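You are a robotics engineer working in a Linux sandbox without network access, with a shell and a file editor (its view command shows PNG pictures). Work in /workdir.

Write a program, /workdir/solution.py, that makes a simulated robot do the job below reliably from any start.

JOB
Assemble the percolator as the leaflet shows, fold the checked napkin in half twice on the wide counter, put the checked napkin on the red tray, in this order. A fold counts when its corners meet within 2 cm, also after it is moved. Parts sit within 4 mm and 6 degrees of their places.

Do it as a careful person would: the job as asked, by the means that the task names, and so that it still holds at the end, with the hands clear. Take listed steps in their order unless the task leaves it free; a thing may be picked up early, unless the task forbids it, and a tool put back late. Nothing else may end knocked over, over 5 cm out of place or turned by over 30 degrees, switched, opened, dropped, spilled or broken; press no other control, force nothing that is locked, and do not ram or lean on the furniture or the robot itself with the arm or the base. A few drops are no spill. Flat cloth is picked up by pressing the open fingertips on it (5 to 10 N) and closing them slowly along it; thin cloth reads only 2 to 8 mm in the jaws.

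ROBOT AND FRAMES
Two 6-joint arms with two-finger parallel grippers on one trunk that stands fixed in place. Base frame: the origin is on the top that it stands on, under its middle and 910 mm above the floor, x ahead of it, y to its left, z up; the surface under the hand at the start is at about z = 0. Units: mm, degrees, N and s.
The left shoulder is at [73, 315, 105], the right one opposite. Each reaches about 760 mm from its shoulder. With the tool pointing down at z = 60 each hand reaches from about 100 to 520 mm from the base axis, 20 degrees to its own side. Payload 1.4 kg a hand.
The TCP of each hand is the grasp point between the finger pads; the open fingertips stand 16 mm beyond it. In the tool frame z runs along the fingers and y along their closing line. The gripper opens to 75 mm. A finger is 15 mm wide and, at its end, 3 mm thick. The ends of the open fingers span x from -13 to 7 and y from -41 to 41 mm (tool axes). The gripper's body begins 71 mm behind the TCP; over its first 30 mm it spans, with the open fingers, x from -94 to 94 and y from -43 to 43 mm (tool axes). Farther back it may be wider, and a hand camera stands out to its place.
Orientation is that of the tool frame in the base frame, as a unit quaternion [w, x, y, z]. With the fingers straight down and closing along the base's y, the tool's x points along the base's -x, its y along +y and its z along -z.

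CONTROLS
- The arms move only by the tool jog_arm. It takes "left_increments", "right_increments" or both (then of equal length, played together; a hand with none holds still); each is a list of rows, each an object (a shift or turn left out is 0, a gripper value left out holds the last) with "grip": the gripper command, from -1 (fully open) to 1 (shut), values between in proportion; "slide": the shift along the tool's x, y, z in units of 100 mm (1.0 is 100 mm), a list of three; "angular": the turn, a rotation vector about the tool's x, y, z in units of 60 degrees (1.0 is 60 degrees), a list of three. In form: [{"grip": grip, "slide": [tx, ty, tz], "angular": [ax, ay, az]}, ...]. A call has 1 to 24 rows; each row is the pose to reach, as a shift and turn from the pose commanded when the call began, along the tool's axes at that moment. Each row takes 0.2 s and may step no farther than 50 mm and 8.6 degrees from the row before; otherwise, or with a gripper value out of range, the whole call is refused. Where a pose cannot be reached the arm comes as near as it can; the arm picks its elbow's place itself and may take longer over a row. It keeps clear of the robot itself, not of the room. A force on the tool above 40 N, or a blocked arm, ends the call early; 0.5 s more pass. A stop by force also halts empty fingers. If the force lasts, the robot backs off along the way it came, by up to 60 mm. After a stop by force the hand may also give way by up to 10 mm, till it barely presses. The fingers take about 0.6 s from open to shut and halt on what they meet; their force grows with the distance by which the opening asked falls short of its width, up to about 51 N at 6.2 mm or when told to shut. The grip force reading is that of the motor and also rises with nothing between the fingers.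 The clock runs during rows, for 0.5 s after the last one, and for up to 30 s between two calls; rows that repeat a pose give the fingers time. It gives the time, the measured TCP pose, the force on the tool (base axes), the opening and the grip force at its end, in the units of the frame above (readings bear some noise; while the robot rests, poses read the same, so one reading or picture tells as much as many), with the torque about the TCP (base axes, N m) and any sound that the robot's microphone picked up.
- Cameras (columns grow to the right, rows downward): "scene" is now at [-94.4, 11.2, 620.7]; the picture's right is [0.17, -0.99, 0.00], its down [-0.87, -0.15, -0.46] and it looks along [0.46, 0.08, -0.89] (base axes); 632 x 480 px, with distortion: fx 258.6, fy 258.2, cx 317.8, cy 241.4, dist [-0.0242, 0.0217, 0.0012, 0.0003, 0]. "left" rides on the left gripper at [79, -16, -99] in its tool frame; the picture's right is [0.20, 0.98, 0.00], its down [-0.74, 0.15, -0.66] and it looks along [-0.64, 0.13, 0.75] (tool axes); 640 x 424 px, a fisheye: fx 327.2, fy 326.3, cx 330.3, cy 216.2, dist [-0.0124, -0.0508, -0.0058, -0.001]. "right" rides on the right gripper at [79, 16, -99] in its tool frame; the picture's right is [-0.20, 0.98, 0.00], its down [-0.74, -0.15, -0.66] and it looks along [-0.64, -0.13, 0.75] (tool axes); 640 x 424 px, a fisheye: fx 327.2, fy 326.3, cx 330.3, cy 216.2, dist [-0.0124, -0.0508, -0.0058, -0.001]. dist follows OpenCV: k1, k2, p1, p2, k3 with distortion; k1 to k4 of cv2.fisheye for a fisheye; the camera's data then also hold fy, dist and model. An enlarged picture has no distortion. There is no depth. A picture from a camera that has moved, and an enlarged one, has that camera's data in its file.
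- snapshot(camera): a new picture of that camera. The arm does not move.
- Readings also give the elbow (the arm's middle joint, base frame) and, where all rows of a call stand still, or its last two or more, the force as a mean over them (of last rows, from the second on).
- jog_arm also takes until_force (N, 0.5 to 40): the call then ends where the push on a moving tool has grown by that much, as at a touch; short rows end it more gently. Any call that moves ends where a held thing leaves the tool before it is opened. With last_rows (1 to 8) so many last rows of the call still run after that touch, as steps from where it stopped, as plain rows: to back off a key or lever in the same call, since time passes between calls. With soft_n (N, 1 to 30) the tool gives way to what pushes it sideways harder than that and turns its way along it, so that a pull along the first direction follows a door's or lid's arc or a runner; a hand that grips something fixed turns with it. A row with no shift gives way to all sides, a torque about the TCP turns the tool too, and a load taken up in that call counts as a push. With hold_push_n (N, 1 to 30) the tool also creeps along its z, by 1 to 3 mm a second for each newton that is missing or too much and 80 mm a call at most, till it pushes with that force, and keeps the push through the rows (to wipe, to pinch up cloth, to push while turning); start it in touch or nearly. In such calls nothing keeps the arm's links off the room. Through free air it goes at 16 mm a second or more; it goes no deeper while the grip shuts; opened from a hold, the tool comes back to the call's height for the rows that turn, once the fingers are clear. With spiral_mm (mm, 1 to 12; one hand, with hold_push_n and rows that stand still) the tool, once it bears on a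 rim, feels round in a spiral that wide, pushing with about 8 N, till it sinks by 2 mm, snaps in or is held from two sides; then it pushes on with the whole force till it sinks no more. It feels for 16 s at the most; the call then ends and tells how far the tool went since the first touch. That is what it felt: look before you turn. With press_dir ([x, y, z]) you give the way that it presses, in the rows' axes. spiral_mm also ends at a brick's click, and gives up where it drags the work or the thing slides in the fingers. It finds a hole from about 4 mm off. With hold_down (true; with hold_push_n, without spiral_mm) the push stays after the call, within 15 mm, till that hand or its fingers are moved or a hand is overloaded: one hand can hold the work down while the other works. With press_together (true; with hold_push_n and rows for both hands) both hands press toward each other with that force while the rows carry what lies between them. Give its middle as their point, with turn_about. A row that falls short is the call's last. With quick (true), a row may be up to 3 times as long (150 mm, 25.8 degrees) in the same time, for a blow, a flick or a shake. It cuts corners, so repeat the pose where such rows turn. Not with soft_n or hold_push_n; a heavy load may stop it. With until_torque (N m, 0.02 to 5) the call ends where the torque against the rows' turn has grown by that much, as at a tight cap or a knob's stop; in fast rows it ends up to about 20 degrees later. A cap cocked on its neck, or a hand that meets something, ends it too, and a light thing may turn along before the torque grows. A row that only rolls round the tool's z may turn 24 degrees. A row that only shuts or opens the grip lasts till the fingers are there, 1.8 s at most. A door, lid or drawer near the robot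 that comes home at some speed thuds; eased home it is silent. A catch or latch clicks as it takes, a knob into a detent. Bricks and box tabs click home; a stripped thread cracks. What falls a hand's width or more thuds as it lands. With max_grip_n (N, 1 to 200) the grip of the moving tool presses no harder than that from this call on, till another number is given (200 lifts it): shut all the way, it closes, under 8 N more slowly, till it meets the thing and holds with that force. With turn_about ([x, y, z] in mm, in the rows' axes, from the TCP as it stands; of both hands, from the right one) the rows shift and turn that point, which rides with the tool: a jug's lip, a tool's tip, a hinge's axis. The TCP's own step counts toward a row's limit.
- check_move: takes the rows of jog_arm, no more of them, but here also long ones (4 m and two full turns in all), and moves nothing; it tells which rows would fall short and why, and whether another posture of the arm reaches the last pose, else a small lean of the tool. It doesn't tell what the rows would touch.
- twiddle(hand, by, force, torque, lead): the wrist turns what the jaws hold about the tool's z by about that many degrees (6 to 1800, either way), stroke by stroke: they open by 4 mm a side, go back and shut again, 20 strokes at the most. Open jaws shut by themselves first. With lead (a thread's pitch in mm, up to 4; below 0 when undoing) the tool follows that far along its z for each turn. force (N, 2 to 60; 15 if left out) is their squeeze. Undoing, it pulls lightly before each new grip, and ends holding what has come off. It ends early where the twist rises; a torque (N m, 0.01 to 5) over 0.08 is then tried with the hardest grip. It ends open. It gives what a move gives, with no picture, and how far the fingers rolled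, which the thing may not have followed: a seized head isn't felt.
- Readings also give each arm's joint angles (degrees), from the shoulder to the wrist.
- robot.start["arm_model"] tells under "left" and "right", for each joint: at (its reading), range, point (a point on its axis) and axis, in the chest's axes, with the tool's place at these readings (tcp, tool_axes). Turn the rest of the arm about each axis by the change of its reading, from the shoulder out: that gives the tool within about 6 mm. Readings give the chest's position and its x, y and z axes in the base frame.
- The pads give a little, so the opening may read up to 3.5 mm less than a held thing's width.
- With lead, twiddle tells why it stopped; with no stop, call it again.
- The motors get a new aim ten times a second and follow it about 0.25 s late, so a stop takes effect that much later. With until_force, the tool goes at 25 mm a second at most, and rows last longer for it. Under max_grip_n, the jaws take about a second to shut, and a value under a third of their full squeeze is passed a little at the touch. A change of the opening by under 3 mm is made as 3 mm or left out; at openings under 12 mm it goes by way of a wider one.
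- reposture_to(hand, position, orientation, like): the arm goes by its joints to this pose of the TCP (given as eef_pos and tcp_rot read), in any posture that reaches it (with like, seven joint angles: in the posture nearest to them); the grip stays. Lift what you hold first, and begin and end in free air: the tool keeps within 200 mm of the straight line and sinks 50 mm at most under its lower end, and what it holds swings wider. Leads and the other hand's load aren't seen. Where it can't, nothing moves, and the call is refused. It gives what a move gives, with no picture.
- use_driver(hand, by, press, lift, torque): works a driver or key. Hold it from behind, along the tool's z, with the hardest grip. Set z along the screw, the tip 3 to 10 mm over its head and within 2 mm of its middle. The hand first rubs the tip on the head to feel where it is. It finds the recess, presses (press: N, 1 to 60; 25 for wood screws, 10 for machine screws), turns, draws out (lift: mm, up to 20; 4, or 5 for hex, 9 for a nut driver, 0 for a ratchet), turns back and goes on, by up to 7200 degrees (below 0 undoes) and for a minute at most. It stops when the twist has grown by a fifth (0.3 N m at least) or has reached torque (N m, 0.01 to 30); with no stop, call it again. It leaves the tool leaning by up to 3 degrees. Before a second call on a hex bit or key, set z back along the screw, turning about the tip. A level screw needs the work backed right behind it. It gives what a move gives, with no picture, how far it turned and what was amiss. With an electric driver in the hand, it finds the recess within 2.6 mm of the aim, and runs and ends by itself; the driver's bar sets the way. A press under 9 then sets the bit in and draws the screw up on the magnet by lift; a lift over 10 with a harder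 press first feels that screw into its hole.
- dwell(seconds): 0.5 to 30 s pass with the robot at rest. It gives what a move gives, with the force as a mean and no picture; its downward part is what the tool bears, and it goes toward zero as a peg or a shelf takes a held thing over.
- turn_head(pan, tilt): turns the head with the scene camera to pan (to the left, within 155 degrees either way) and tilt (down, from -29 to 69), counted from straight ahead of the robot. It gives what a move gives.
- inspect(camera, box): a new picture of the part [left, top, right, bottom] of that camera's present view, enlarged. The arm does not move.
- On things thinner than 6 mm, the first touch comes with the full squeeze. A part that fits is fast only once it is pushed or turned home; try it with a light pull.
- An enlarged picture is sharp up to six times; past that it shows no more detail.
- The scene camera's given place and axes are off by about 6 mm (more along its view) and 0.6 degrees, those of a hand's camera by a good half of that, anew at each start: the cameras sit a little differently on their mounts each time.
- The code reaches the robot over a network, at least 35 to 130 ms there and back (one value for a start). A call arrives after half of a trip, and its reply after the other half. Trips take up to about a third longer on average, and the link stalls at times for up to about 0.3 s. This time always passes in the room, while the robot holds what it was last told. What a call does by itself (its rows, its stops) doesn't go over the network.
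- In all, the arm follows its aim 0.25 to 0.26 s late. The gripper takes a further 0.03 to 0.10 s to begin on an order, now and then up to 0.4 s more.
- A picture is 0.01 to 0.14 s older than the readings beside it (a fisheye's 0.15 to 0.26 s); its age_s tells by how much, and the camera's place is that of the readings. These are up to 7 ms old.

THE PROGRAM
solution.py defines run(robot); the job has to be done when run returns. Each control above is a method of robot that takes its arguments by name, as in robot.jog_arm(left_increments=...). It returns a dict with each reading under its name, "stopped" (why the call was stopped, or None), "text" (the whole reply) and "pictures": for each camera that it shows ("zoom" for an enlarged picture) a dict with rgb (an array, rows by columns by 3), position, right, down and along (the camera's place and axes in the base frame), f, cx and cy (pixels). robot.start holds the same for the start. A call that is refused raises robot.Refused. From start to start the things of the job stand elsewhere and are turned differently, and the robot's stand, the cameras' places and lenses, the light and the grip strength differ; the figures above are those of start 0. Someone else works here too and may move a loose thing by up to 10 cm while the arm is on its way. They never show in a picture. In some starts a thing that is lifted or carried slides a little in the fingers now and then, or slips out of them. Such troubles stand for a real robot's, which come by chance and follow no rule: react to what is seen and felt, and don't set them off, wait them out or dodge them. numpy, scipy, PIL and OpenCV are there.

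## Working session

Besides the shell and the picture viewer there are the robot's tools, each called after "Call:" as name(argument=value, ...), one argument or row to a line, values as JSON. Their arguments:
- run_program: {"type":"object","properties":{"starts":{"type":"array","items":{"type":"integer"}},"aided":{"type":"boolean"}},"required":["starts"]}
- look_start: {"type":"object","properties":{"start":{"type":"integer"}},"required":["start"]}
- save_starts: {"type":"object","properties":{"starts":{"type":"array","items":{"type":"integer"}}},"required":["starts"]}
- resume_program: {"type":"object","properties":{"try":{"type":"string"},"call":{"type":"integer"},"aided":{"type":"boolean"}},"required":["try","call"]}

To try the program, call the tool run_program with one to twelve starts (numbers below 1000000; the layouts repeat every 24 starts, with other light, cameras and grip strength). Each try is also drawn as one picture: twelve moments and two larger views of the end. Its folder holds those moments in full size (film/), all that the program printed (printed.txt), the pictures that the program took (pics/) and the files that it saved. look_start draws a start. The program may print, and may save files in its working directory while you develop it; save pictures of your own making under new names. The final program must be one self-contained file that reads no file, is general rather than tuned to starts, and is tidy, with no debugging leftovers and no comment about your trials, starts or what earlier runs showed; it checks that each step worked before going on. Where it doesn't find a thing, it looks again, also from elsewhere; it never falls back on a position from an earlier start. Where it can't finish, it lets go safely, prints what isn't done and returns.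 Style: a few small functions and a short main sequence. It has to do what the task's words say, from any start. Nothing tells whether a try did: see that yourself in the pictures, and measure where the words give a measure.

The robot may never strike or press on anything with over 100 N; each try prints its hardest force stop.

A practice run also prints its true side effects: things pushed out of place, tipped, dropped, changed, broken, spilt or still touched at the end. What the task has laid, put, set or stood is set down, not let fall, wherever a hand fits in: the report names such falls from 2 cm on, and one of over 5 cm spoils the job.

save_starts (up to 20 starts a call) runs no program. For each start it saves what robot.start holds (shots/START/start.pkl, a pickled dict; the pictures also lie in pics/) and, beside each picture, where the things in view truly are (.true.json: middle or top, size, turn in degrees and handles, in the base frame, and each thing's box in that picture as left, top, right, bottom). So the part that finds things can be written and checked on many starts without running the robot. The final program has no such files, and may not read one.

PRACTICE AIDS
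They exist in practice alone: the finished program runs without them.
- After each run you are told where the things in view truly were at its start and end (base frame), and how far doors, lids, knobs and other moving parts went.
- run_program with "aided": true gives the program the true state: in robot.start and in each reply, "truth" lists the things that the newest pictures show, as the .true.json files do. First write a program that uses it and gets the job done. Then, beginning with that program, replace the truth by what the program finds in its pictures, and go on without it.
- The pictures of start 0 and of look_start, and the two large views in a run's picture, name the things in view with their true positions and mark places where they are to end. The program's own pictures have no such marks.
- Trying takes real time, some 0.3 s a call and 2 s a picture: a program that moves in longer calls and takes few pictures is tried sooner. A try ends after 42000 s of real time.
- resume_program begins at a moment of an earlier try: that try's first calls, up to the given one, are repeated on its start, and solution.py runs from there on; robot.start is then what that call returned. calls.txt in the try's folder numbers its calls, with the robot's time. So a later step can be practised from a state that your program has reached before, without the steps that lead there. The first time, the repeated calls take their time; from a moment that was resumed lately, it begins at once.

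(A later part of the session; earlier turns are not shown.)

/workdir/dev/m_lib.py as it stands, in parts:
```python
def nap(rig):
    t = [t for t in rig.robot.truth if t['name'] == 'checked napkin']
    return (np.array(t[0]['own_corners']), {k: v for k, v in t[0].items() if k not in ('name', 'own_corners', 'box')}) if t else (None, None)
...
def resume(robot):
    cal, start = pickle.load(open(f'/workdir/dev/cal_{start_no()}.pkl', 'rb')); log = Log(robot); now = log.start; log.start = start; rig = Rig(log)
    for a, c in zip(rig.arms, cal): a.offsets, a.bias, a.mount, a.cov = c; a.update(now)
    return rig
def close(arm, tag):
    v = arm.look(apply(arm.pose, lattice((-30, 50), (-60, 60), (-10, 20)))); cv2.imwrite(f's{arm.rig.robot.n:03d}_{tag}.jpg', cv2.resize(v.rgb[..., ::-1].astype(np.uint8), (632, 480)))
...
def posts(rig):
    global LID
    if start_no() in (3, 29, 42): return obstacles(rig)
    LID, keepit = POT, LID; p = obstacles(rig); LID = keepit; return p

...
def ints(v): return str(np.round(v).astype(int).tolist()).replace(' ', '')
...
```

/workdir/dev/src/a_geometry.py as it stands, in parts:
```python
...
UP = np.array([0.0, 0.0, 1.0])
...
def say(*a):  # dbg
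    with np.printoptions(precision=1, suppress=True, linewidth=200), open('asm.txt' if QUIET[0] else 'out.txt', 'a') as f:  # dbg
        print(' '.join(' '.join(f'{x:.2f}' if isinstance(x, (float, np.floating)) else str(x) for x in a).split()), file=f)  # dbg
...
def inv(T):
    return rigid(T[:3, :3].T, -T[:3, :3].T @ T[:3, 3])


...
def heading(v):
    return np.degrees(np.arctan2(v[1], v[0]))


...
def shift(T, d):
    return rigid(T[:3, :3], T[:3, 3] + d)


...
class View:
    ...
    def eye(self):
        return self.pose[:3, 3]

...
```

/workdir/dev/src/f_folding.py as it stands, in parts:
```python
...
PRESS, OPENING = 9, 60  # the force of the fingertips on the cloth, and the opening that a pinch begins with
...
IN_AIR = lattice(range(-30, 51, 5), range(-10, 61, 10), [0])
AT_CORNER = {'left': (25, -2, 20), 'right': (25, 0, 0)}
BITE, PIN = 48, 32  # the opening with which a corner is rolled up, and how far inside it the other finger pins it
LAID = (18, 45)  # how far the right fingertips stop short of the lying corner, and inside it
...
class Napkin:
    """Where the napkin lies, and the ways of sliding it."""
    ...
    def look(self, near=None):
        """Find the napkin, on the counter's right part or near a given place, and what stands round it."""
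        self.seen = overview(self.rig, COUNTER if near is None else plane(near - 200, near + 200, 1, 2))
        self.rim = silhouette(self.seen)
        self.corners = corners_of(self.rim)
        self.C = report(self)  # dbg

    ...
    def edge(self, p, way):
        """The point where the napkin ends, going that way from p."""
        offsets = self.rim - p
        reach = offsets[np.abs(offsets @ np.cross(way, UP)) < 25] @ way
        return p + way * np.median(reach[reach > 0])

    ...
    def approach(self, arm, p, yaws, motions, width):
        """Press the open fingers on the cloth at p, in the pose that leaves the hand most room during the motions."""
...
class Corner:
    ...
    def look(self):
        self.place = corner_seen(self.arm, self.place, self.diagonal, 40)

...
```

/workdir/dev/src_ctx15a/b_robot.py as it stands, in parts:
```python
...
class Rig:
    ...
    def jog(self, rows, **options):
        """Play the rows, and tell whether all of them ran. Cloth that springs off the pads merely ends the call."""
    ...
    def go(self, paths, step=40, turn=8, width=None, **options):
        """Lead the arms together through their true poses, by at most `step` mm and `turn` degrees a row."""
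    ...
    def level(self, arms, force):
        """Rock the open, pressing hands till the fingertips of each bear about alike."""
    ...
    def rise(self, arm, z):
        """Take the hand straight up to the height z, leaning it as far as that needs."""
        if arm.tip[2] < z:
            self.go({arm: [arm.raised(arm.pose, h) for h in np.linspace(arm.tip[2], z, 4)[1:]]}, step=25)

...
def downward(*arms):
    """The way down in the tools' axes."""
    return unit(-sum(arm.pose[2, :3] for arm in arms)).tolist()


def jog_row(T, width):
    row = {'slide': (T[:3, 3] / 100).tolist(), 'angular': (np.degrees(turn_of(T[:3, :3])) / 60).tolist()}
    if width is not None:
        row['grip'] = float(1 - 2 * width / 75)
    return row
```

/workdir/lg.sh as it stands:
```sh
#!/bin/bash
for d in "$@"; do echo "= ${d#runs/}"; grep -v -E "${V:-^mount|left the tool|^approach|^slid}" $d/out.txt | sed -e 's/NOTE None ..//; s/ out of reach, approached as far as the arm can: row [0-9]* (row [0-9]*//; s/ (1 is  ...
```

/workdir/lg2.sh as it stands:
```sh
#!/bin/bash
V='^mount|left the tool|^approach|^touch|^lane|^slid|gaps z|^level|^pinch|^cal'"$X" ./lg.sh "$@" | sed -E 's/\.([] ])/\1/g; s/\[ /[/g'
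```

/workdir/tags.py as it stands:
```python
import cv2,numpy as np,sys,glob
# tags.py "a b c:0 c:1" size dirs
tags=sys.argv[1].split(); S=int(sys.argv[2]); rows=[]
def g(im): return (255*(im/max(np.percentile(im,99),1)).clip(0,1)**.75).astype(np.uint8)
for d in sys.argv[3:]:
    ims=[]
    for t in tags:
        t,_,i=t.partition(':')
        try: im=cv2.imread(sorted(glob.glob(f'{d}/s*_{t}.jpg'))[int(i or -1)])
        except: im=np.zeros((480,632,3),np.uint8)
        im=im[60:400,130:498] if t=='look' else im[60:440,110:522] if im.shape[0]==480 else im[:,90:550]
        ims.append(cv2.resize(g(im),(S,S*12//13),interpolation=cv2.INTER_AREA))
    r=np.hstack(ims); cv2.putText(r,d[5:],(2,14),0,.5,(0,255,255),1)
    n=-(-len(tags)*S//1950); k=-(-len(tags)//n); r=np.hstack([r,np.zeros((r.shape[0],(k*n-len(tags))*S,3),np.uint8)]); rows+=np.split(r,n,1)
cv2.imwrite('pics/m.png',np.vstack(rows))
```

Call:
resume_program(
  try="103_start113",
  call=122,
  aided=true,
)

```text
start 113: the program ran to its end; ended at 236 s after 64 calls; force stops 0; side effects: none; picture: runs/124_start113/film.png
truly, at the start (base frame, mm): percolator middle [354.0, 130.0, 58.0], turned -171.0 degrees; pump stem middle [406.0, 272.0, 56.0], turned -91.0 degrees; coil spring middle [351.0, 337.0, 12.0], turned -91.0 degrees; coffee strainer middle [414.0, 398.0, 22.0], turned -91.0 degrees; spreader disc middle [282.0, 400.0, 10.0], turned -91.0 degrees; percolator lid middle [288.0, 276.0, 24.0], turned -91.0 degrees; checked napkin middle [415.0, -180.0, 0.0], its own corners [[209.0, -39.0, 1.0], [275.0, -375.0, 1.0], [612.0, -316.0, 1.0], [545.0, 21.0, 1.0]], 100% lying open; wide counter top [400.0, 70.0, 0.0], turned -90.0 degrees; red tray top [347.0, 333.0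, 4.0], turned -91.0 degrees; red tray middle [347.0, 333.0, 6.0], turned -91.0 degrees; microwave door middle [481.0, -493.0, 144.0], turned to 0.0 degrees (shut 0.0, open 100.0); microwave time dial middle [236.0, -468.0, 149.0], turned to 0.0 degrees (shut 0.0, open 330.0); microwave stop button middle [258.0, -477.0, 47.0], slid to -0.0 (shut 0.0, open 2.0); microwave start button middle [214.0, -477.0, 47.0], slid to -0.0 (shut 0.0, open 2.0); percolator leaflet middle [708.0, 161.0, 133.0], turned -84.0 degrees; microwave turntable middle [472.0, -663.0, 49.0], turned to 0.0 degrees (shut 0.0, open 90.0)
truly, at the end (base frame, mm): percolator middle [354.0, 130.0, 58.0], turned -171.0 degrees; coffee strainer middle [414.0, 398.0, 22.0], turned -91.0 degrees; spreader disc middle [282.0, 400.0, 10.0], turned -91.0 degrees; percolator lid middle [288.0, 276.0, 24.0], turned -91.0 degrees; checked napkin middle [324.0, -151.0, 2.0], its own corners [[501.0, -236.0, 1.0], [158.0, -227.0, 1.0], [152.0, -223.0, 2.0], [495.0, -228.0, 2.0]], 51% lying open; wide counter top [400.0, 70.0, 0.0], turned -90.0 degrees; microwave time dial middle [236.0, -468.0, 149.0], turned to 0.0 degrees (shut 0.0, open 330.0); percolator leaflet middle [708.0, 161.0, 133.0], turned -84.0 degrees; microwave door middle [481.0, -493.0, 144.0], turned to 0.0 degrees (shut 0.0, open 100.0); microwave stop button middle [258.0, -477.0, 47.0], slid to -0.0 (shut 0.0, open 2.0); microwave start button middle [214.0, -477.0, 47.0], slid to -0.0 (shut 0.0, open 2.0); glass dish middle [425.0, -678.0, 296.0], turned 180.0 degrees; red tray middle [347.0, 333.0, 6.0], turned -91.0 degrees
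truly, parts that move: microwave door turns from 0 (shut) to 100 (open) degrees: 0 at the start, 0 to 0 on the way, 0 at the end; microwave time dial turns from 0 (shut) to 330 (open) degrees: 0 at the start, 0 to 0 on the way, 0 at the end; microwave stop button slides from 0 (shut) to 2 (open) mm: -0 at the start, -0 to -0 on the way, -0 at the end; microwave start button slides from 0 (shut) to 2 (open) mm: -0 at the start, -0 to -0 on the way, -0 at the end; microwave turntable turns from 0 (shut) to 90 (open) degrees: 0 at the start, 0 to 0 on the way, 0 at the end
```

```bash
cd /workdir; X='|^arr' ./lg2.sh runs/124*; python3 tags.py "k:0 k:1 v:0 u:0 k:2 k:3 v:1 u:1 k:4 k:5 v:2 u:2" 300 runs/124*
```

```text
= 124_start113
0 [[0,0,0],[10,2,1],[340,-4,0],[346,0,1]] # 4
roll 31 17 0.00
K [[-10,-4,0],[-2,1,1],[335,8,0],[340,12,1]] # 26
rel [[-9,-8,0],[-2,-3,1],[335,8,0],[340,12,1]] # 29
roll 32 15 0.00
K [[-14,-19,0],[-7,-13,1],[328,15,0],[333,20,1]] # 43
rel [[-14,-19,0],[-7,-14,1],[328,15,0],[333,20,1]] # 46
roll 24 8 0.00
K [[-30,-21,0],[-25,-12,1],[310,29,0],[315,34,1]] # 60
rel [[-29,-24,0],[-24,-15,1],[310,29,0],[315,34,1]] # 63
```

View /workdir/pics/m.png

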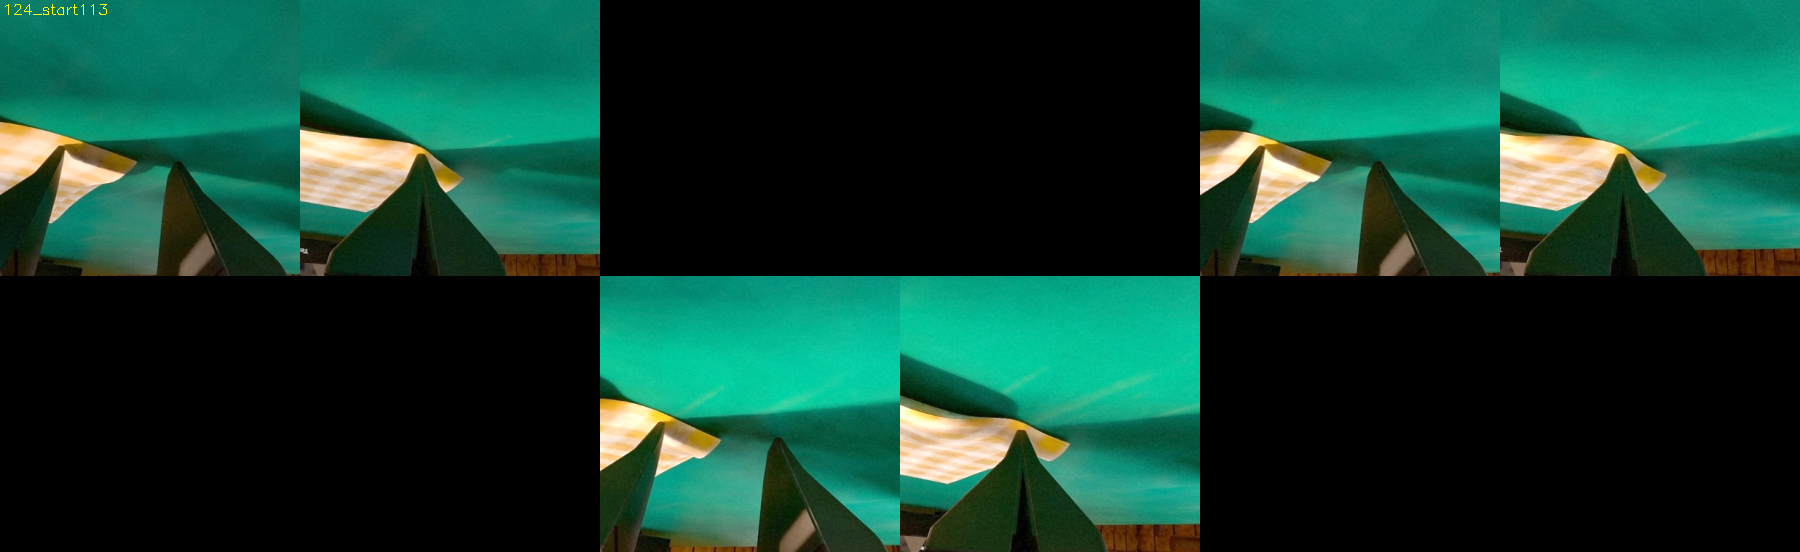

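```bash
cd /workdir; sed -i "s/'left': (25, -2, 20)/'left': (20, -2, 45)/; s/BITE, PIN = 48, 32/BITE, PIN = 48, 34/" dev/src/f_folding.py
cat > dev/m_k30.py <<'E'
def run(robot):
    rig = resume(robot); napkin = Napkin(rig); napkin.look(); napkin.posts = posts(rig); rig.on_cloth = True; arm = rig.left
    f = napkin.forward; l = np.cross(UP, f)
    def st(tag): close(arm, 'k'); C = nap(rig)[0]; say(tag, ints((C - C[1]) @ np.c_[f, l]), ints(C[1, :2]), arm.width, round(nap(rig)[1]['top_z']))
    for travel in (20, 28, 36):
        p = napkin.edge(napkin.edge(napkin.middle, -f) + f * 30, l) + l * (6 - 30)
        napkin.approach(arm, p, [heading(f)], [np.eye(4)], 60); rig.level([arm], PRESS); st('down')
        rig.jog({arm: [jog_row(inv(arm.pose) @ shift(arm.pose, l * d / 2), 60 - d) for d in (*range(4, travel + 1, 4), travel)]}, hold_push_n=PRESS, press_dir=downward(arm)); st('shut')
        rig.go({arm: shift(arm.pose, UP * 45)}, step=10); rig.rise(arm, 200); napkin.look()
E
python3 dev/build.py dev/m_k30.py
```

```text
1587 lines
```

Call:
resume_program(
  try="122_start113",
  call=207,
  aided=true,
)

```text
start 113: the program ran to its end; ended at 324 s after 51 calls; force stops 0; side effects: none; picture: runs/125_start113/film.png
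truly, at the start (base frame, mm): percolator middle [354.0, 130.0, 58.0], turned -171.0 degrees; pump stem middle [406.0, 272.0, 56.0], turned -91.0 degrees; coil spring middle [351.0, 337.0, 12.0], turned -91.0 degrees; coffee strainer middle [414.0, 398.0, 22.0], turned -91.0 degrees; spreader disc middle [282.0, 400.0, 10.0], turned -91.0 degrees; percolator lid middle [288.0, 276.0, 24.0], turned -91.0 degrees; checked napkin middle [415.0, -180.0, 0.0], its own corners [[209.0, -39.0, 1.0], [275.0, -375.0, 1.0], [612.0, -316.0, 1.0], [545.0, 21.0, 1.0]], 100% lying open; wide counter top [400.0, 70.0, 0.0], turned -90.0 degrees; red tray top [347.0, 333.0, 4.0], turned -91.0 degrees; red tray middle [347.0, 333.0, 6.0], turned -91.0 degrees; microwave door middle [481.0, -493.0, 144.0], turned to 0.0 degrees (shut 0.0, open 100.0); microwave time dial middle [236.0, -468.0, 149.0], turned to 0.0 degrees (shut 0.0, open 330.0); microwave stop button middle [258.0, -477.0, 47.0], slid to -0.0 (shut 0.0, open 2.0); microwave start button middle [214.0, -477.0, 47.0], slid to -0.0 (shut 0.0, open 2.0); percolator leaflet middle [708.0, 161.0, 133.0], turned -84.0 degrees; microwave turntable middle [472.0, -663.0, 49.0], turned to 0.0 degrees (shut 0.0, open 90.0)
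truly, at the end (base frame, mm): percolator middle [354.0, 130.0, 58.0], turned -171.0 degrees; pump stem middle [406.0, 272.0, 56.0], turned -91.0 degrees; coil spring middle [351.0, 337.0, 12.0], turned -91.0 degrees; coffee strainer middle [414.0, 398.0, 22.0], turned -91.0 degrees; spreader disc middle [282.0, 400.0, 10.0], turned -91.0 degrees; percolator lid middle [288.0, 276.0, 24.0], turned -91.0 degrees; checked napkin middle [295.0, -77.0, 4.0], its own corners [[198.0, -144.0, 1.0], [222.0, -161.0, 1.0], [224.0, -161.0, 2.0], [204.0, -138.0, 1.0]], 27% lying open; wide counter top [400.0, 70.0, 0.0], turned -90.0 degrees; red tray top [347.0, 333.0, 4.0], turned -91.0 degrees; microwave time dial middle [236.0, -468.0, 149.0], turned to 0.0 degrees (shut 0.0, open 330.0); microwave door middle [481.0, -493.0, 144.0], turned to 0.0 degrees (shut 0.0, open 100.0); microwave stop button middle [258.0, -477.0, 47.0], slid to -0.0 (shut 0.0, open 2.0); microwave start button middle [214.0, -477.0, 47.0], slid to -0.0 (shut 0.0, open 2.0); red tray middle [347.0, 333.0, 6.0], turned -91.0 degrees; glass dish middle [425.0, -678.0, 296.0], turned 180.0 degrees
truly, parts that move: microwave door turns from 0 (shut) to 100 (open) degrees: 0 at the start, 0 to 0 on the way, 0 at the end; microwave time dial turns from 0 (shut) to 330 (open) degrees: 0 at the start, 0 to 0 on the way, 0 at the end; microwave stop button slides from 0 (shut) to 2 (open) mm: -0 at the start, -0 to -0 on the way, -0 at the end; microwave start button slides from 0 (shut) to 2 (open) mm: -0 at the start, -0 to -0 on the way, -0 at the end; microwave turntable turns from 0 (shut) to 90 (open) degrees: 0 at the start, 0 to 0 on the way, 0 at the end
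```

```bash
cd /workdir; X='|^arr' ./lg2.sh runs/125*; python3 tags.py "k:0 k:1 k:3 k:5 look:1 look:3" 300 runs/125*
```

```text
= 125_start113
look [320 -109] 7 [166 173] gaps 4 3 19 4 19 21 [[2,-4],[0,-5],[4,-5],[-6,13]] z 24 # 1
down [[0,-1],[0,0],[4,0],[-7,16]] [252,-204] 59.80 23
shut [[-15,9],[0,0],[3,0],[-10,18]] [250,-202] 39.50 24
look [315 -105] 4 [174 171] gaps 19 23 11 4 21 24 [[-11,2],[6,-6],[10,-7],[-6,11]] z 22 # 19
down [[-17,10],[0,0],[3,1],[-12,19]] [251,-204] 59.50 22
shut [[-25,19],[0,0],[2,1],[-15,23]] [243,-195] 30.80 21
look [308 -95] -2 [178 172] gaps 27 29 10 2 28 28 [[-14,4],[10,-8],[12,-7],[-8,12]] z 21 # 35
down [[-22,16],[0,0],[2,1],[-14,23]] [240,-192] 59.80 21
shut [[-22,20],[0,0],[3,0],[-13,24]] [225,-170] 24.10 23
look [300 -72] -7 [179 171] gaps 29 31 8 2 29 30 [[-15,5],[11,-9],[13,-8],[-10,12]] z 20 # 51
```

View /workdir/pics/m.png

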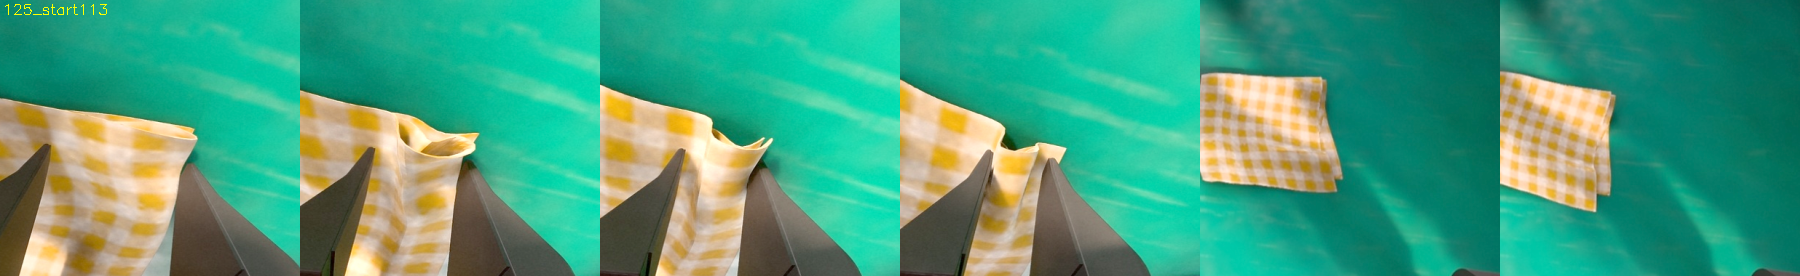

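```bash
cd /workdir; cp -r dev/src dev/src_ctx16a; sed -n '/^class Corner/,$p' dev/src_ctx14a/f_folding.py; grep -n "^AT_CORNER\|^BITE\|^LAID" dev/src_ctx14a/f_folding.py dev/src_ctx15a/f_folding.py;  sed -n '/    def scrape/,$p' dev/src_ctx15a/f_folding.py | head -60; for d in runs/100* runs/103*; do echo $d; grep -E '^(scr|up|lift|held|down)' $d/out.txt | cut -c1-130; done | head -70
```

```text
class Corner:
    """A far corner of the doubled napkin, and the hand that takes it."""

    def __init__(self, napkin, arm, place):
        self.rig, self.napkin, self.arm, self.place = napkin.rig, napkin, arm, place
        self.lean, self.tilt, self.swing = AT_CORNER[arm.side]
        self.out = about_z(self.swing) @ napkin.forward

    def pose(self, distance, z):
        """The hand's pose at the height z, with the open outer finger that far beyond the corner."""
        p = self.place + self.out * (distance - BITE / 2)
        return self.arm.raised(slanted(self.arm, p, self.napkin.forward, self.lean, self.tilt, self.swing), z)

    @property
    def slope(self):
        """The tilt that the hand really has; it nears zero as the inner finger comes down on the cloth."""
        closing = self.arm.pose[:3, 1]
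        return np.degrees(np.arcsin(closing[2] * np.sign(closing @ self.out)))

    def approach(self):
        """Set the outer finger on the counter just beyond the corner, and the inner one on the cloth."""
        rig, arm = self.rig, self.arm
        rig.go({arm: self.pose(15, 45)}, width=BITE)
        self.place = corner_seen(arm, self.place, self.out, 40)
        rig.settle({arm: self.pose(15, 18)}, 3, step=15)
        rig.touch(arm, 0, 4, 8)
        self.place = corner_seen(arm, self.place, self.out, 40)
        FIRST.setdefault(arm.side, self.place)  # dbg
        rig.go({arm: shift(arm.pose, UP * 25)}, step=10)
        rig.settle({arm: self.pose(5, 8)}, step=10)
        rig.push(arm, PRESS + 1, 6, hold_down=True)

    def drag(self, distances, widths):
        arm = self.arm
        rows = [jog_row(inv(arm.pose) @ shift(arm.pose, -self.out * d), width) for d, width in zip(distances, widths)]
        self.rig.jog({arm: rows}, hold_push_n=PRESS + 1, press_dir=downward(arm), hold_down=True)

    def scrape(self):
        """Sweep the corner into the jaws. The soft wrist, bent by the drag, keeps the outer finger under both layers."""
        arm, start = self.arm, self.arm.tip
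        tilt = lambda: round(self.slope); self.log = [round((start - self.place) @ self.out + BITE / 2)]  # dbg
        for _ in range(10):
            if (start - arm.tip) @ self.out < (3 if self.slope > -3.7 else 14):
                self.drag((3, 6, 9), [None] * 3)
        self.log += [tilt(), round((start - arm.tip) @ self.out)]  # dbg
        self.drag(np.arange(1, 7) * 1.5, BITE - np.arange(1, 7) * 4)
        self.log += [tilt(), round((start - arm.tip) @ self.out)]; close(arm, 'b')  # dbg
        self.rig.jaws(arm, 0, 0)

    def is_held(self):
        """Lift the corner and look whether a layer has stayed behind."""
        rig, arm = self.rig, self.arm
        rig.go({arm: shift(arm.pose, UP * 35 + self.out * 20)}, step=10)
        rig.go({arm: self.pose(-35, 50)}, step=10)
        rim = silhouette(layers(arm.look(), plane(self.place - 90, self.place + 90, 1, 1)))
        cleared = (self.place - outermost(rim, self.out)) @ self.out
        say('scrape', self.log, arm.width, round(cleared), str(apply(inv(arm.pose), nap(rig)[0][[0, 3]]).round().astype(int).tolist()).replace(' ', '') if arm is rig.right and rig.robot.truth else ''); close(arm, 'c')  # dbg
        return arm.width > 0.5 and cleared > (27 if arm is rig.left else 32)

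    def take(self):
        """Get hold of the corner with all its layers, lean the hand out of the other's way, and tell where it is."""
        rig, arm, home = self.rig, self.arm, self.place
        rig.go({arm: arm.swing(self.pose(15, 220))}, width=BITE)
        rig.go({arm: self.pose(15, 120)})
        calibrate(arm, self.napkin.seen, 2)
        for _ in range(4):
            self.approach()
            self.scrape()
            if self.is_held():
                self.place, self.lean, self.tilt, self.swing = home, 30, 0, self.swing / 2
                rig.go({arm: self.pose(-9, 20)}, step=10)
                return self.place - self.out * 28
            rig.go({arm: self.pose(-11, 8)}, step=8)
            rig.go({arm: self.pose(15, 45)}, step=8, width=BITE)
            self.tilt += 1
        raise Trouble('the fingers do not catch the corner')


dev/src_ctx14a/f_folding.py:8:AT_CORNER = {'left': (25, -7.5, 40), 'right': (0, -7.5, -35)}
dev/src_ctx14a/f_folding.py:9:BITE = 38  # the opening with which a corner is scraped up
dev/src_ctx14a/f_folding.py:10:LAID = {'left': (28, 13), 'right': (28, 13)}  # how far the fingertips stop short of the lying corner, and inside it
dev/src_ctx15a/f_folding.py:8:AT_CORNER = {'left': (25, -7.5, 40), 'right': (0, -7.5, -85)}
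dev/src_ctx15a/f_folding.py:9:BITES = {'left': (38, 0), 'right': (46, 22)}  # the opening that scrapes a corner up, and how far from the end it does so
dev/src_ctx15a/f_folding.py:10:LAID = {'left': (28, 13), 'right': (24, 25)}  # how far the fingertips stop short of the lying corner, and inside it
    def scrape(self):
        """Sweep the corner into the jaws. The soft wrist, bent by the drag, keeps the outer finger under both layers."""
        arm, start, steps = self.arm, self.arm.tip, np.arange(1, (self.bite - 10) // 4)
        tilt = lambda: round(self.slope); self.log = []  # dbg
        for _ in range(10):
            if (start - arm.tip) @ self.out < (3 if self.slope > -3.7 else 14):
                self.drag((3, 6, 9), [None] * 3)
        self.log += [tilt(), round((start - arm.tip) @ self.out)]  # dbg
        self.drag(steps * 1.5, self.bite - steps * 4)
        self.log += [tilt(), round((start - arm.tip) @ self.out)]; close(arm, 'b')  # dbg
        self.rig.jaws(arm, 0, 0)

    def has_left(self):
        """Whether the hand's camera shows bare counter where the lifted corner lay."""
        spot = self.place - self.diagonal * 30
        seen = layers(self.arm.look(), plane(spot - 15, spot + 15, 1, 1))
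        say('left', seen.counter.mean(), seen.cloth.mean())  # dbg
        return seen.cloth.mean() < 0.25

    def take(self):
        """Get hold of the corner, lean the hand out of the other's way, and tell where it is."""
        rig, arm = self.rig, self.arm
        rig.go({arm: arm.swing(self.pose(15, 220))}, width=self.bite)
        rig.go({arm: self.pose(15, 120)})
        calibrate(arm, self.napkin.seen, 2)
        for _ in range(4):
            self.approach()
            self.scrape()
            rig.go({arm: shift(arm.pose, UP * 30 + self.out * 20)}, step=10)
            close(arm, 'c'); say('scrape', self.log, arm.width, str(in_tool(self.napkin).round().astype(int).tolist()).replace(' ', '') if arm is rig.right and rig.robot.truth else '')  # dbg
            if arm.width > 0.5:
                self.stance[1] = -45 if self.inset else 0
                rig.go({arm: self.pose(8 - self.bite / 2, 12)}, step=10)
                return apply(self.pose(8 - self.bite / 2, 0), TIP)
            rig.go({arm: self.pose(15, 45)}, step=8, width=self.bite)
        raise Trouble('the fingers do not catch the corner')

runs/100_start101
scrape [7, -3, 10, -4, 28] 1.70 -48 [[7,-11,11],[13,-10,5]]
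scrape [0, -6, 3, -8, 31] 1.50 -35
held [[25,20,25],[28,12,27],[339,2,0],[344,5,1]] [25 22 22] # 157
up [[-29,19,149],[-28,11,149],[186,-11,0],[191,-10,1]] [173 1 0] [185 140 8] # 159
down [[178,6,19],[179,-1,19],[188,-10,0],[193,-9,1]] [174 4 16] # 166
runs/100_start113
scrape [5, -3, 4, -5, 24] 1.80 -44 [[-8,2,15],[2,2,9]]
scrape [4, -4, 4, -6, 28] 1.80 -50
held [[28,20,26],[32,9,26],[339,-4,0],[347,2,1]] [27 17 24] # 146
up [[-27,26,150],[-28,14,149],[191,10,0],[199,15,1]] [187 28 0] [193 170 8] # 148
down [[193,35,16],[193,22,15],[181,11,0],[190,14,1]] [187 30 16] # 155
runs/100_start90
scrape [5, -3, 4, -4, 20] 1.90 -48 [[7,-2,14],[17,-2,16]]
scrape [4, -4, 3, -6, 27] 1.90 -42
held [[25,19,23],[28,10,16],[339,3,0],[348,3,1]] [25 21 22] # 157
up [[-29,18,144],[-34,9,138],[196,-5,0],[204,-5,1]] [187 7 0] [190 145 8] # 159
down [[189,9,16],[185,0,11],[211,-5,0],[219,-4,1]] [188 8 16] # 166
runs/100_start99
scrape [5, -3, 10, -4, 29] 2.30 -53 [[3,7,9],[11,8,4]]
scrape [5, -4, 3, -6, 23] 0.00 -23
runs/103_start1
scrape [6, -3, 11, -4, 28] 1.60 19 [[-13,-39,51],[-4,2,16]]
scrape [7, -2, 6, -3, 19] 2.00 50 [[-6,2,6],[-1,3,13]]
scrape [5, -4, 3, -5, 22] 2.00 45
held [[39,23,28],[39,22,19],[336,-8,0],[345,-7,0]] [34 37 21] # 205
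down [[182,1,22],[176,0,15],[171,-16,0],[180,-17,1]] [174 8 15] # 219
runs/103_start113
scrape [7, -3, 4, -5, 23] 1.00 24 [[-2,-28,59],[3,1,11]]
scrape [4, -3, 8, -4, 23] 2.10 45 [[0,-1,17],[4,1,-8]]
scrape [5, -2, 3, -5, 31] 1.80 48
held [[41,35,18],[46,19,37],[340,-3,0],[347,0,1]] [39 38 22] # 195
down [[189,42,10],[199,22,22],[190,14,-1],[195,17,1]] [187 41 19] # 209
runs/103_start14
scrape [7, -2, 11, -3, 26] 1.60 52 [[-7,2,13],[-2,2,10]]
scrape [4, -4, 3, -7, 32] 1.60 44
held [[26,20,23],[29,14,22],[343,-7,0],[351,0,0]] [27 25 21] # 248
down [[191,15,12],[192,8,13],[193,-10,0],[202,-4,1]] [191 16 14] # 262
runs/103_start2
scrape [6, -2, 11, -4, 27] 1.60 20 [[-2,-36,53],[6,4,3]]
scrape [8, -2, 6, -3, 20] 2.00 39 [[7,3,7],[15,4,-10]]
scrape [1, -6, 4, -6, 18] 2.00 37
held [[42,24,25],[47,10,35],[336,-2,0],[344,-1,1]] [35 34 21] # 211
down [[191,11,14],[198,-2,25],[188,-8,-1],[196,-9,0]] [184 14 16] # 225
runs/103_start23
scrape [7, -2, 8, -3, 28] 0.00 20 [[-2,-39,52],[-21,-42,54]]
scrape [8, -2, 6, -4, 23] 1.50 38 [[21,0,5],[3,0,0]]
scrape [5, -3, 3, -5, 21] 1.90 47
held [[32,23,22],[29,35,35],[345,0,0],[340,11,1]] [26 48 22] # 262
down [[187,-2,21],[194,14,25],[201,-7,0],[195,3,1]] [183 13 13] # 276
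runs/103_start7
scrape [6, -2, 10, -4, 30] 1.70 51 [[19,1,11],[25,2,6]]
scrape [6, -2, 3, -5, 40] 0.00 17
scrape [6, -3, 4, -4, 28] 1.50 29
held [[26,20,27],[28,13,29],[336,1,0],[342,3,1]] [26 26 22] # 289
down [[183,9,21],[181,1,23],[179,-13,0],[186,-12,1]] [178 9 16] # 303
```

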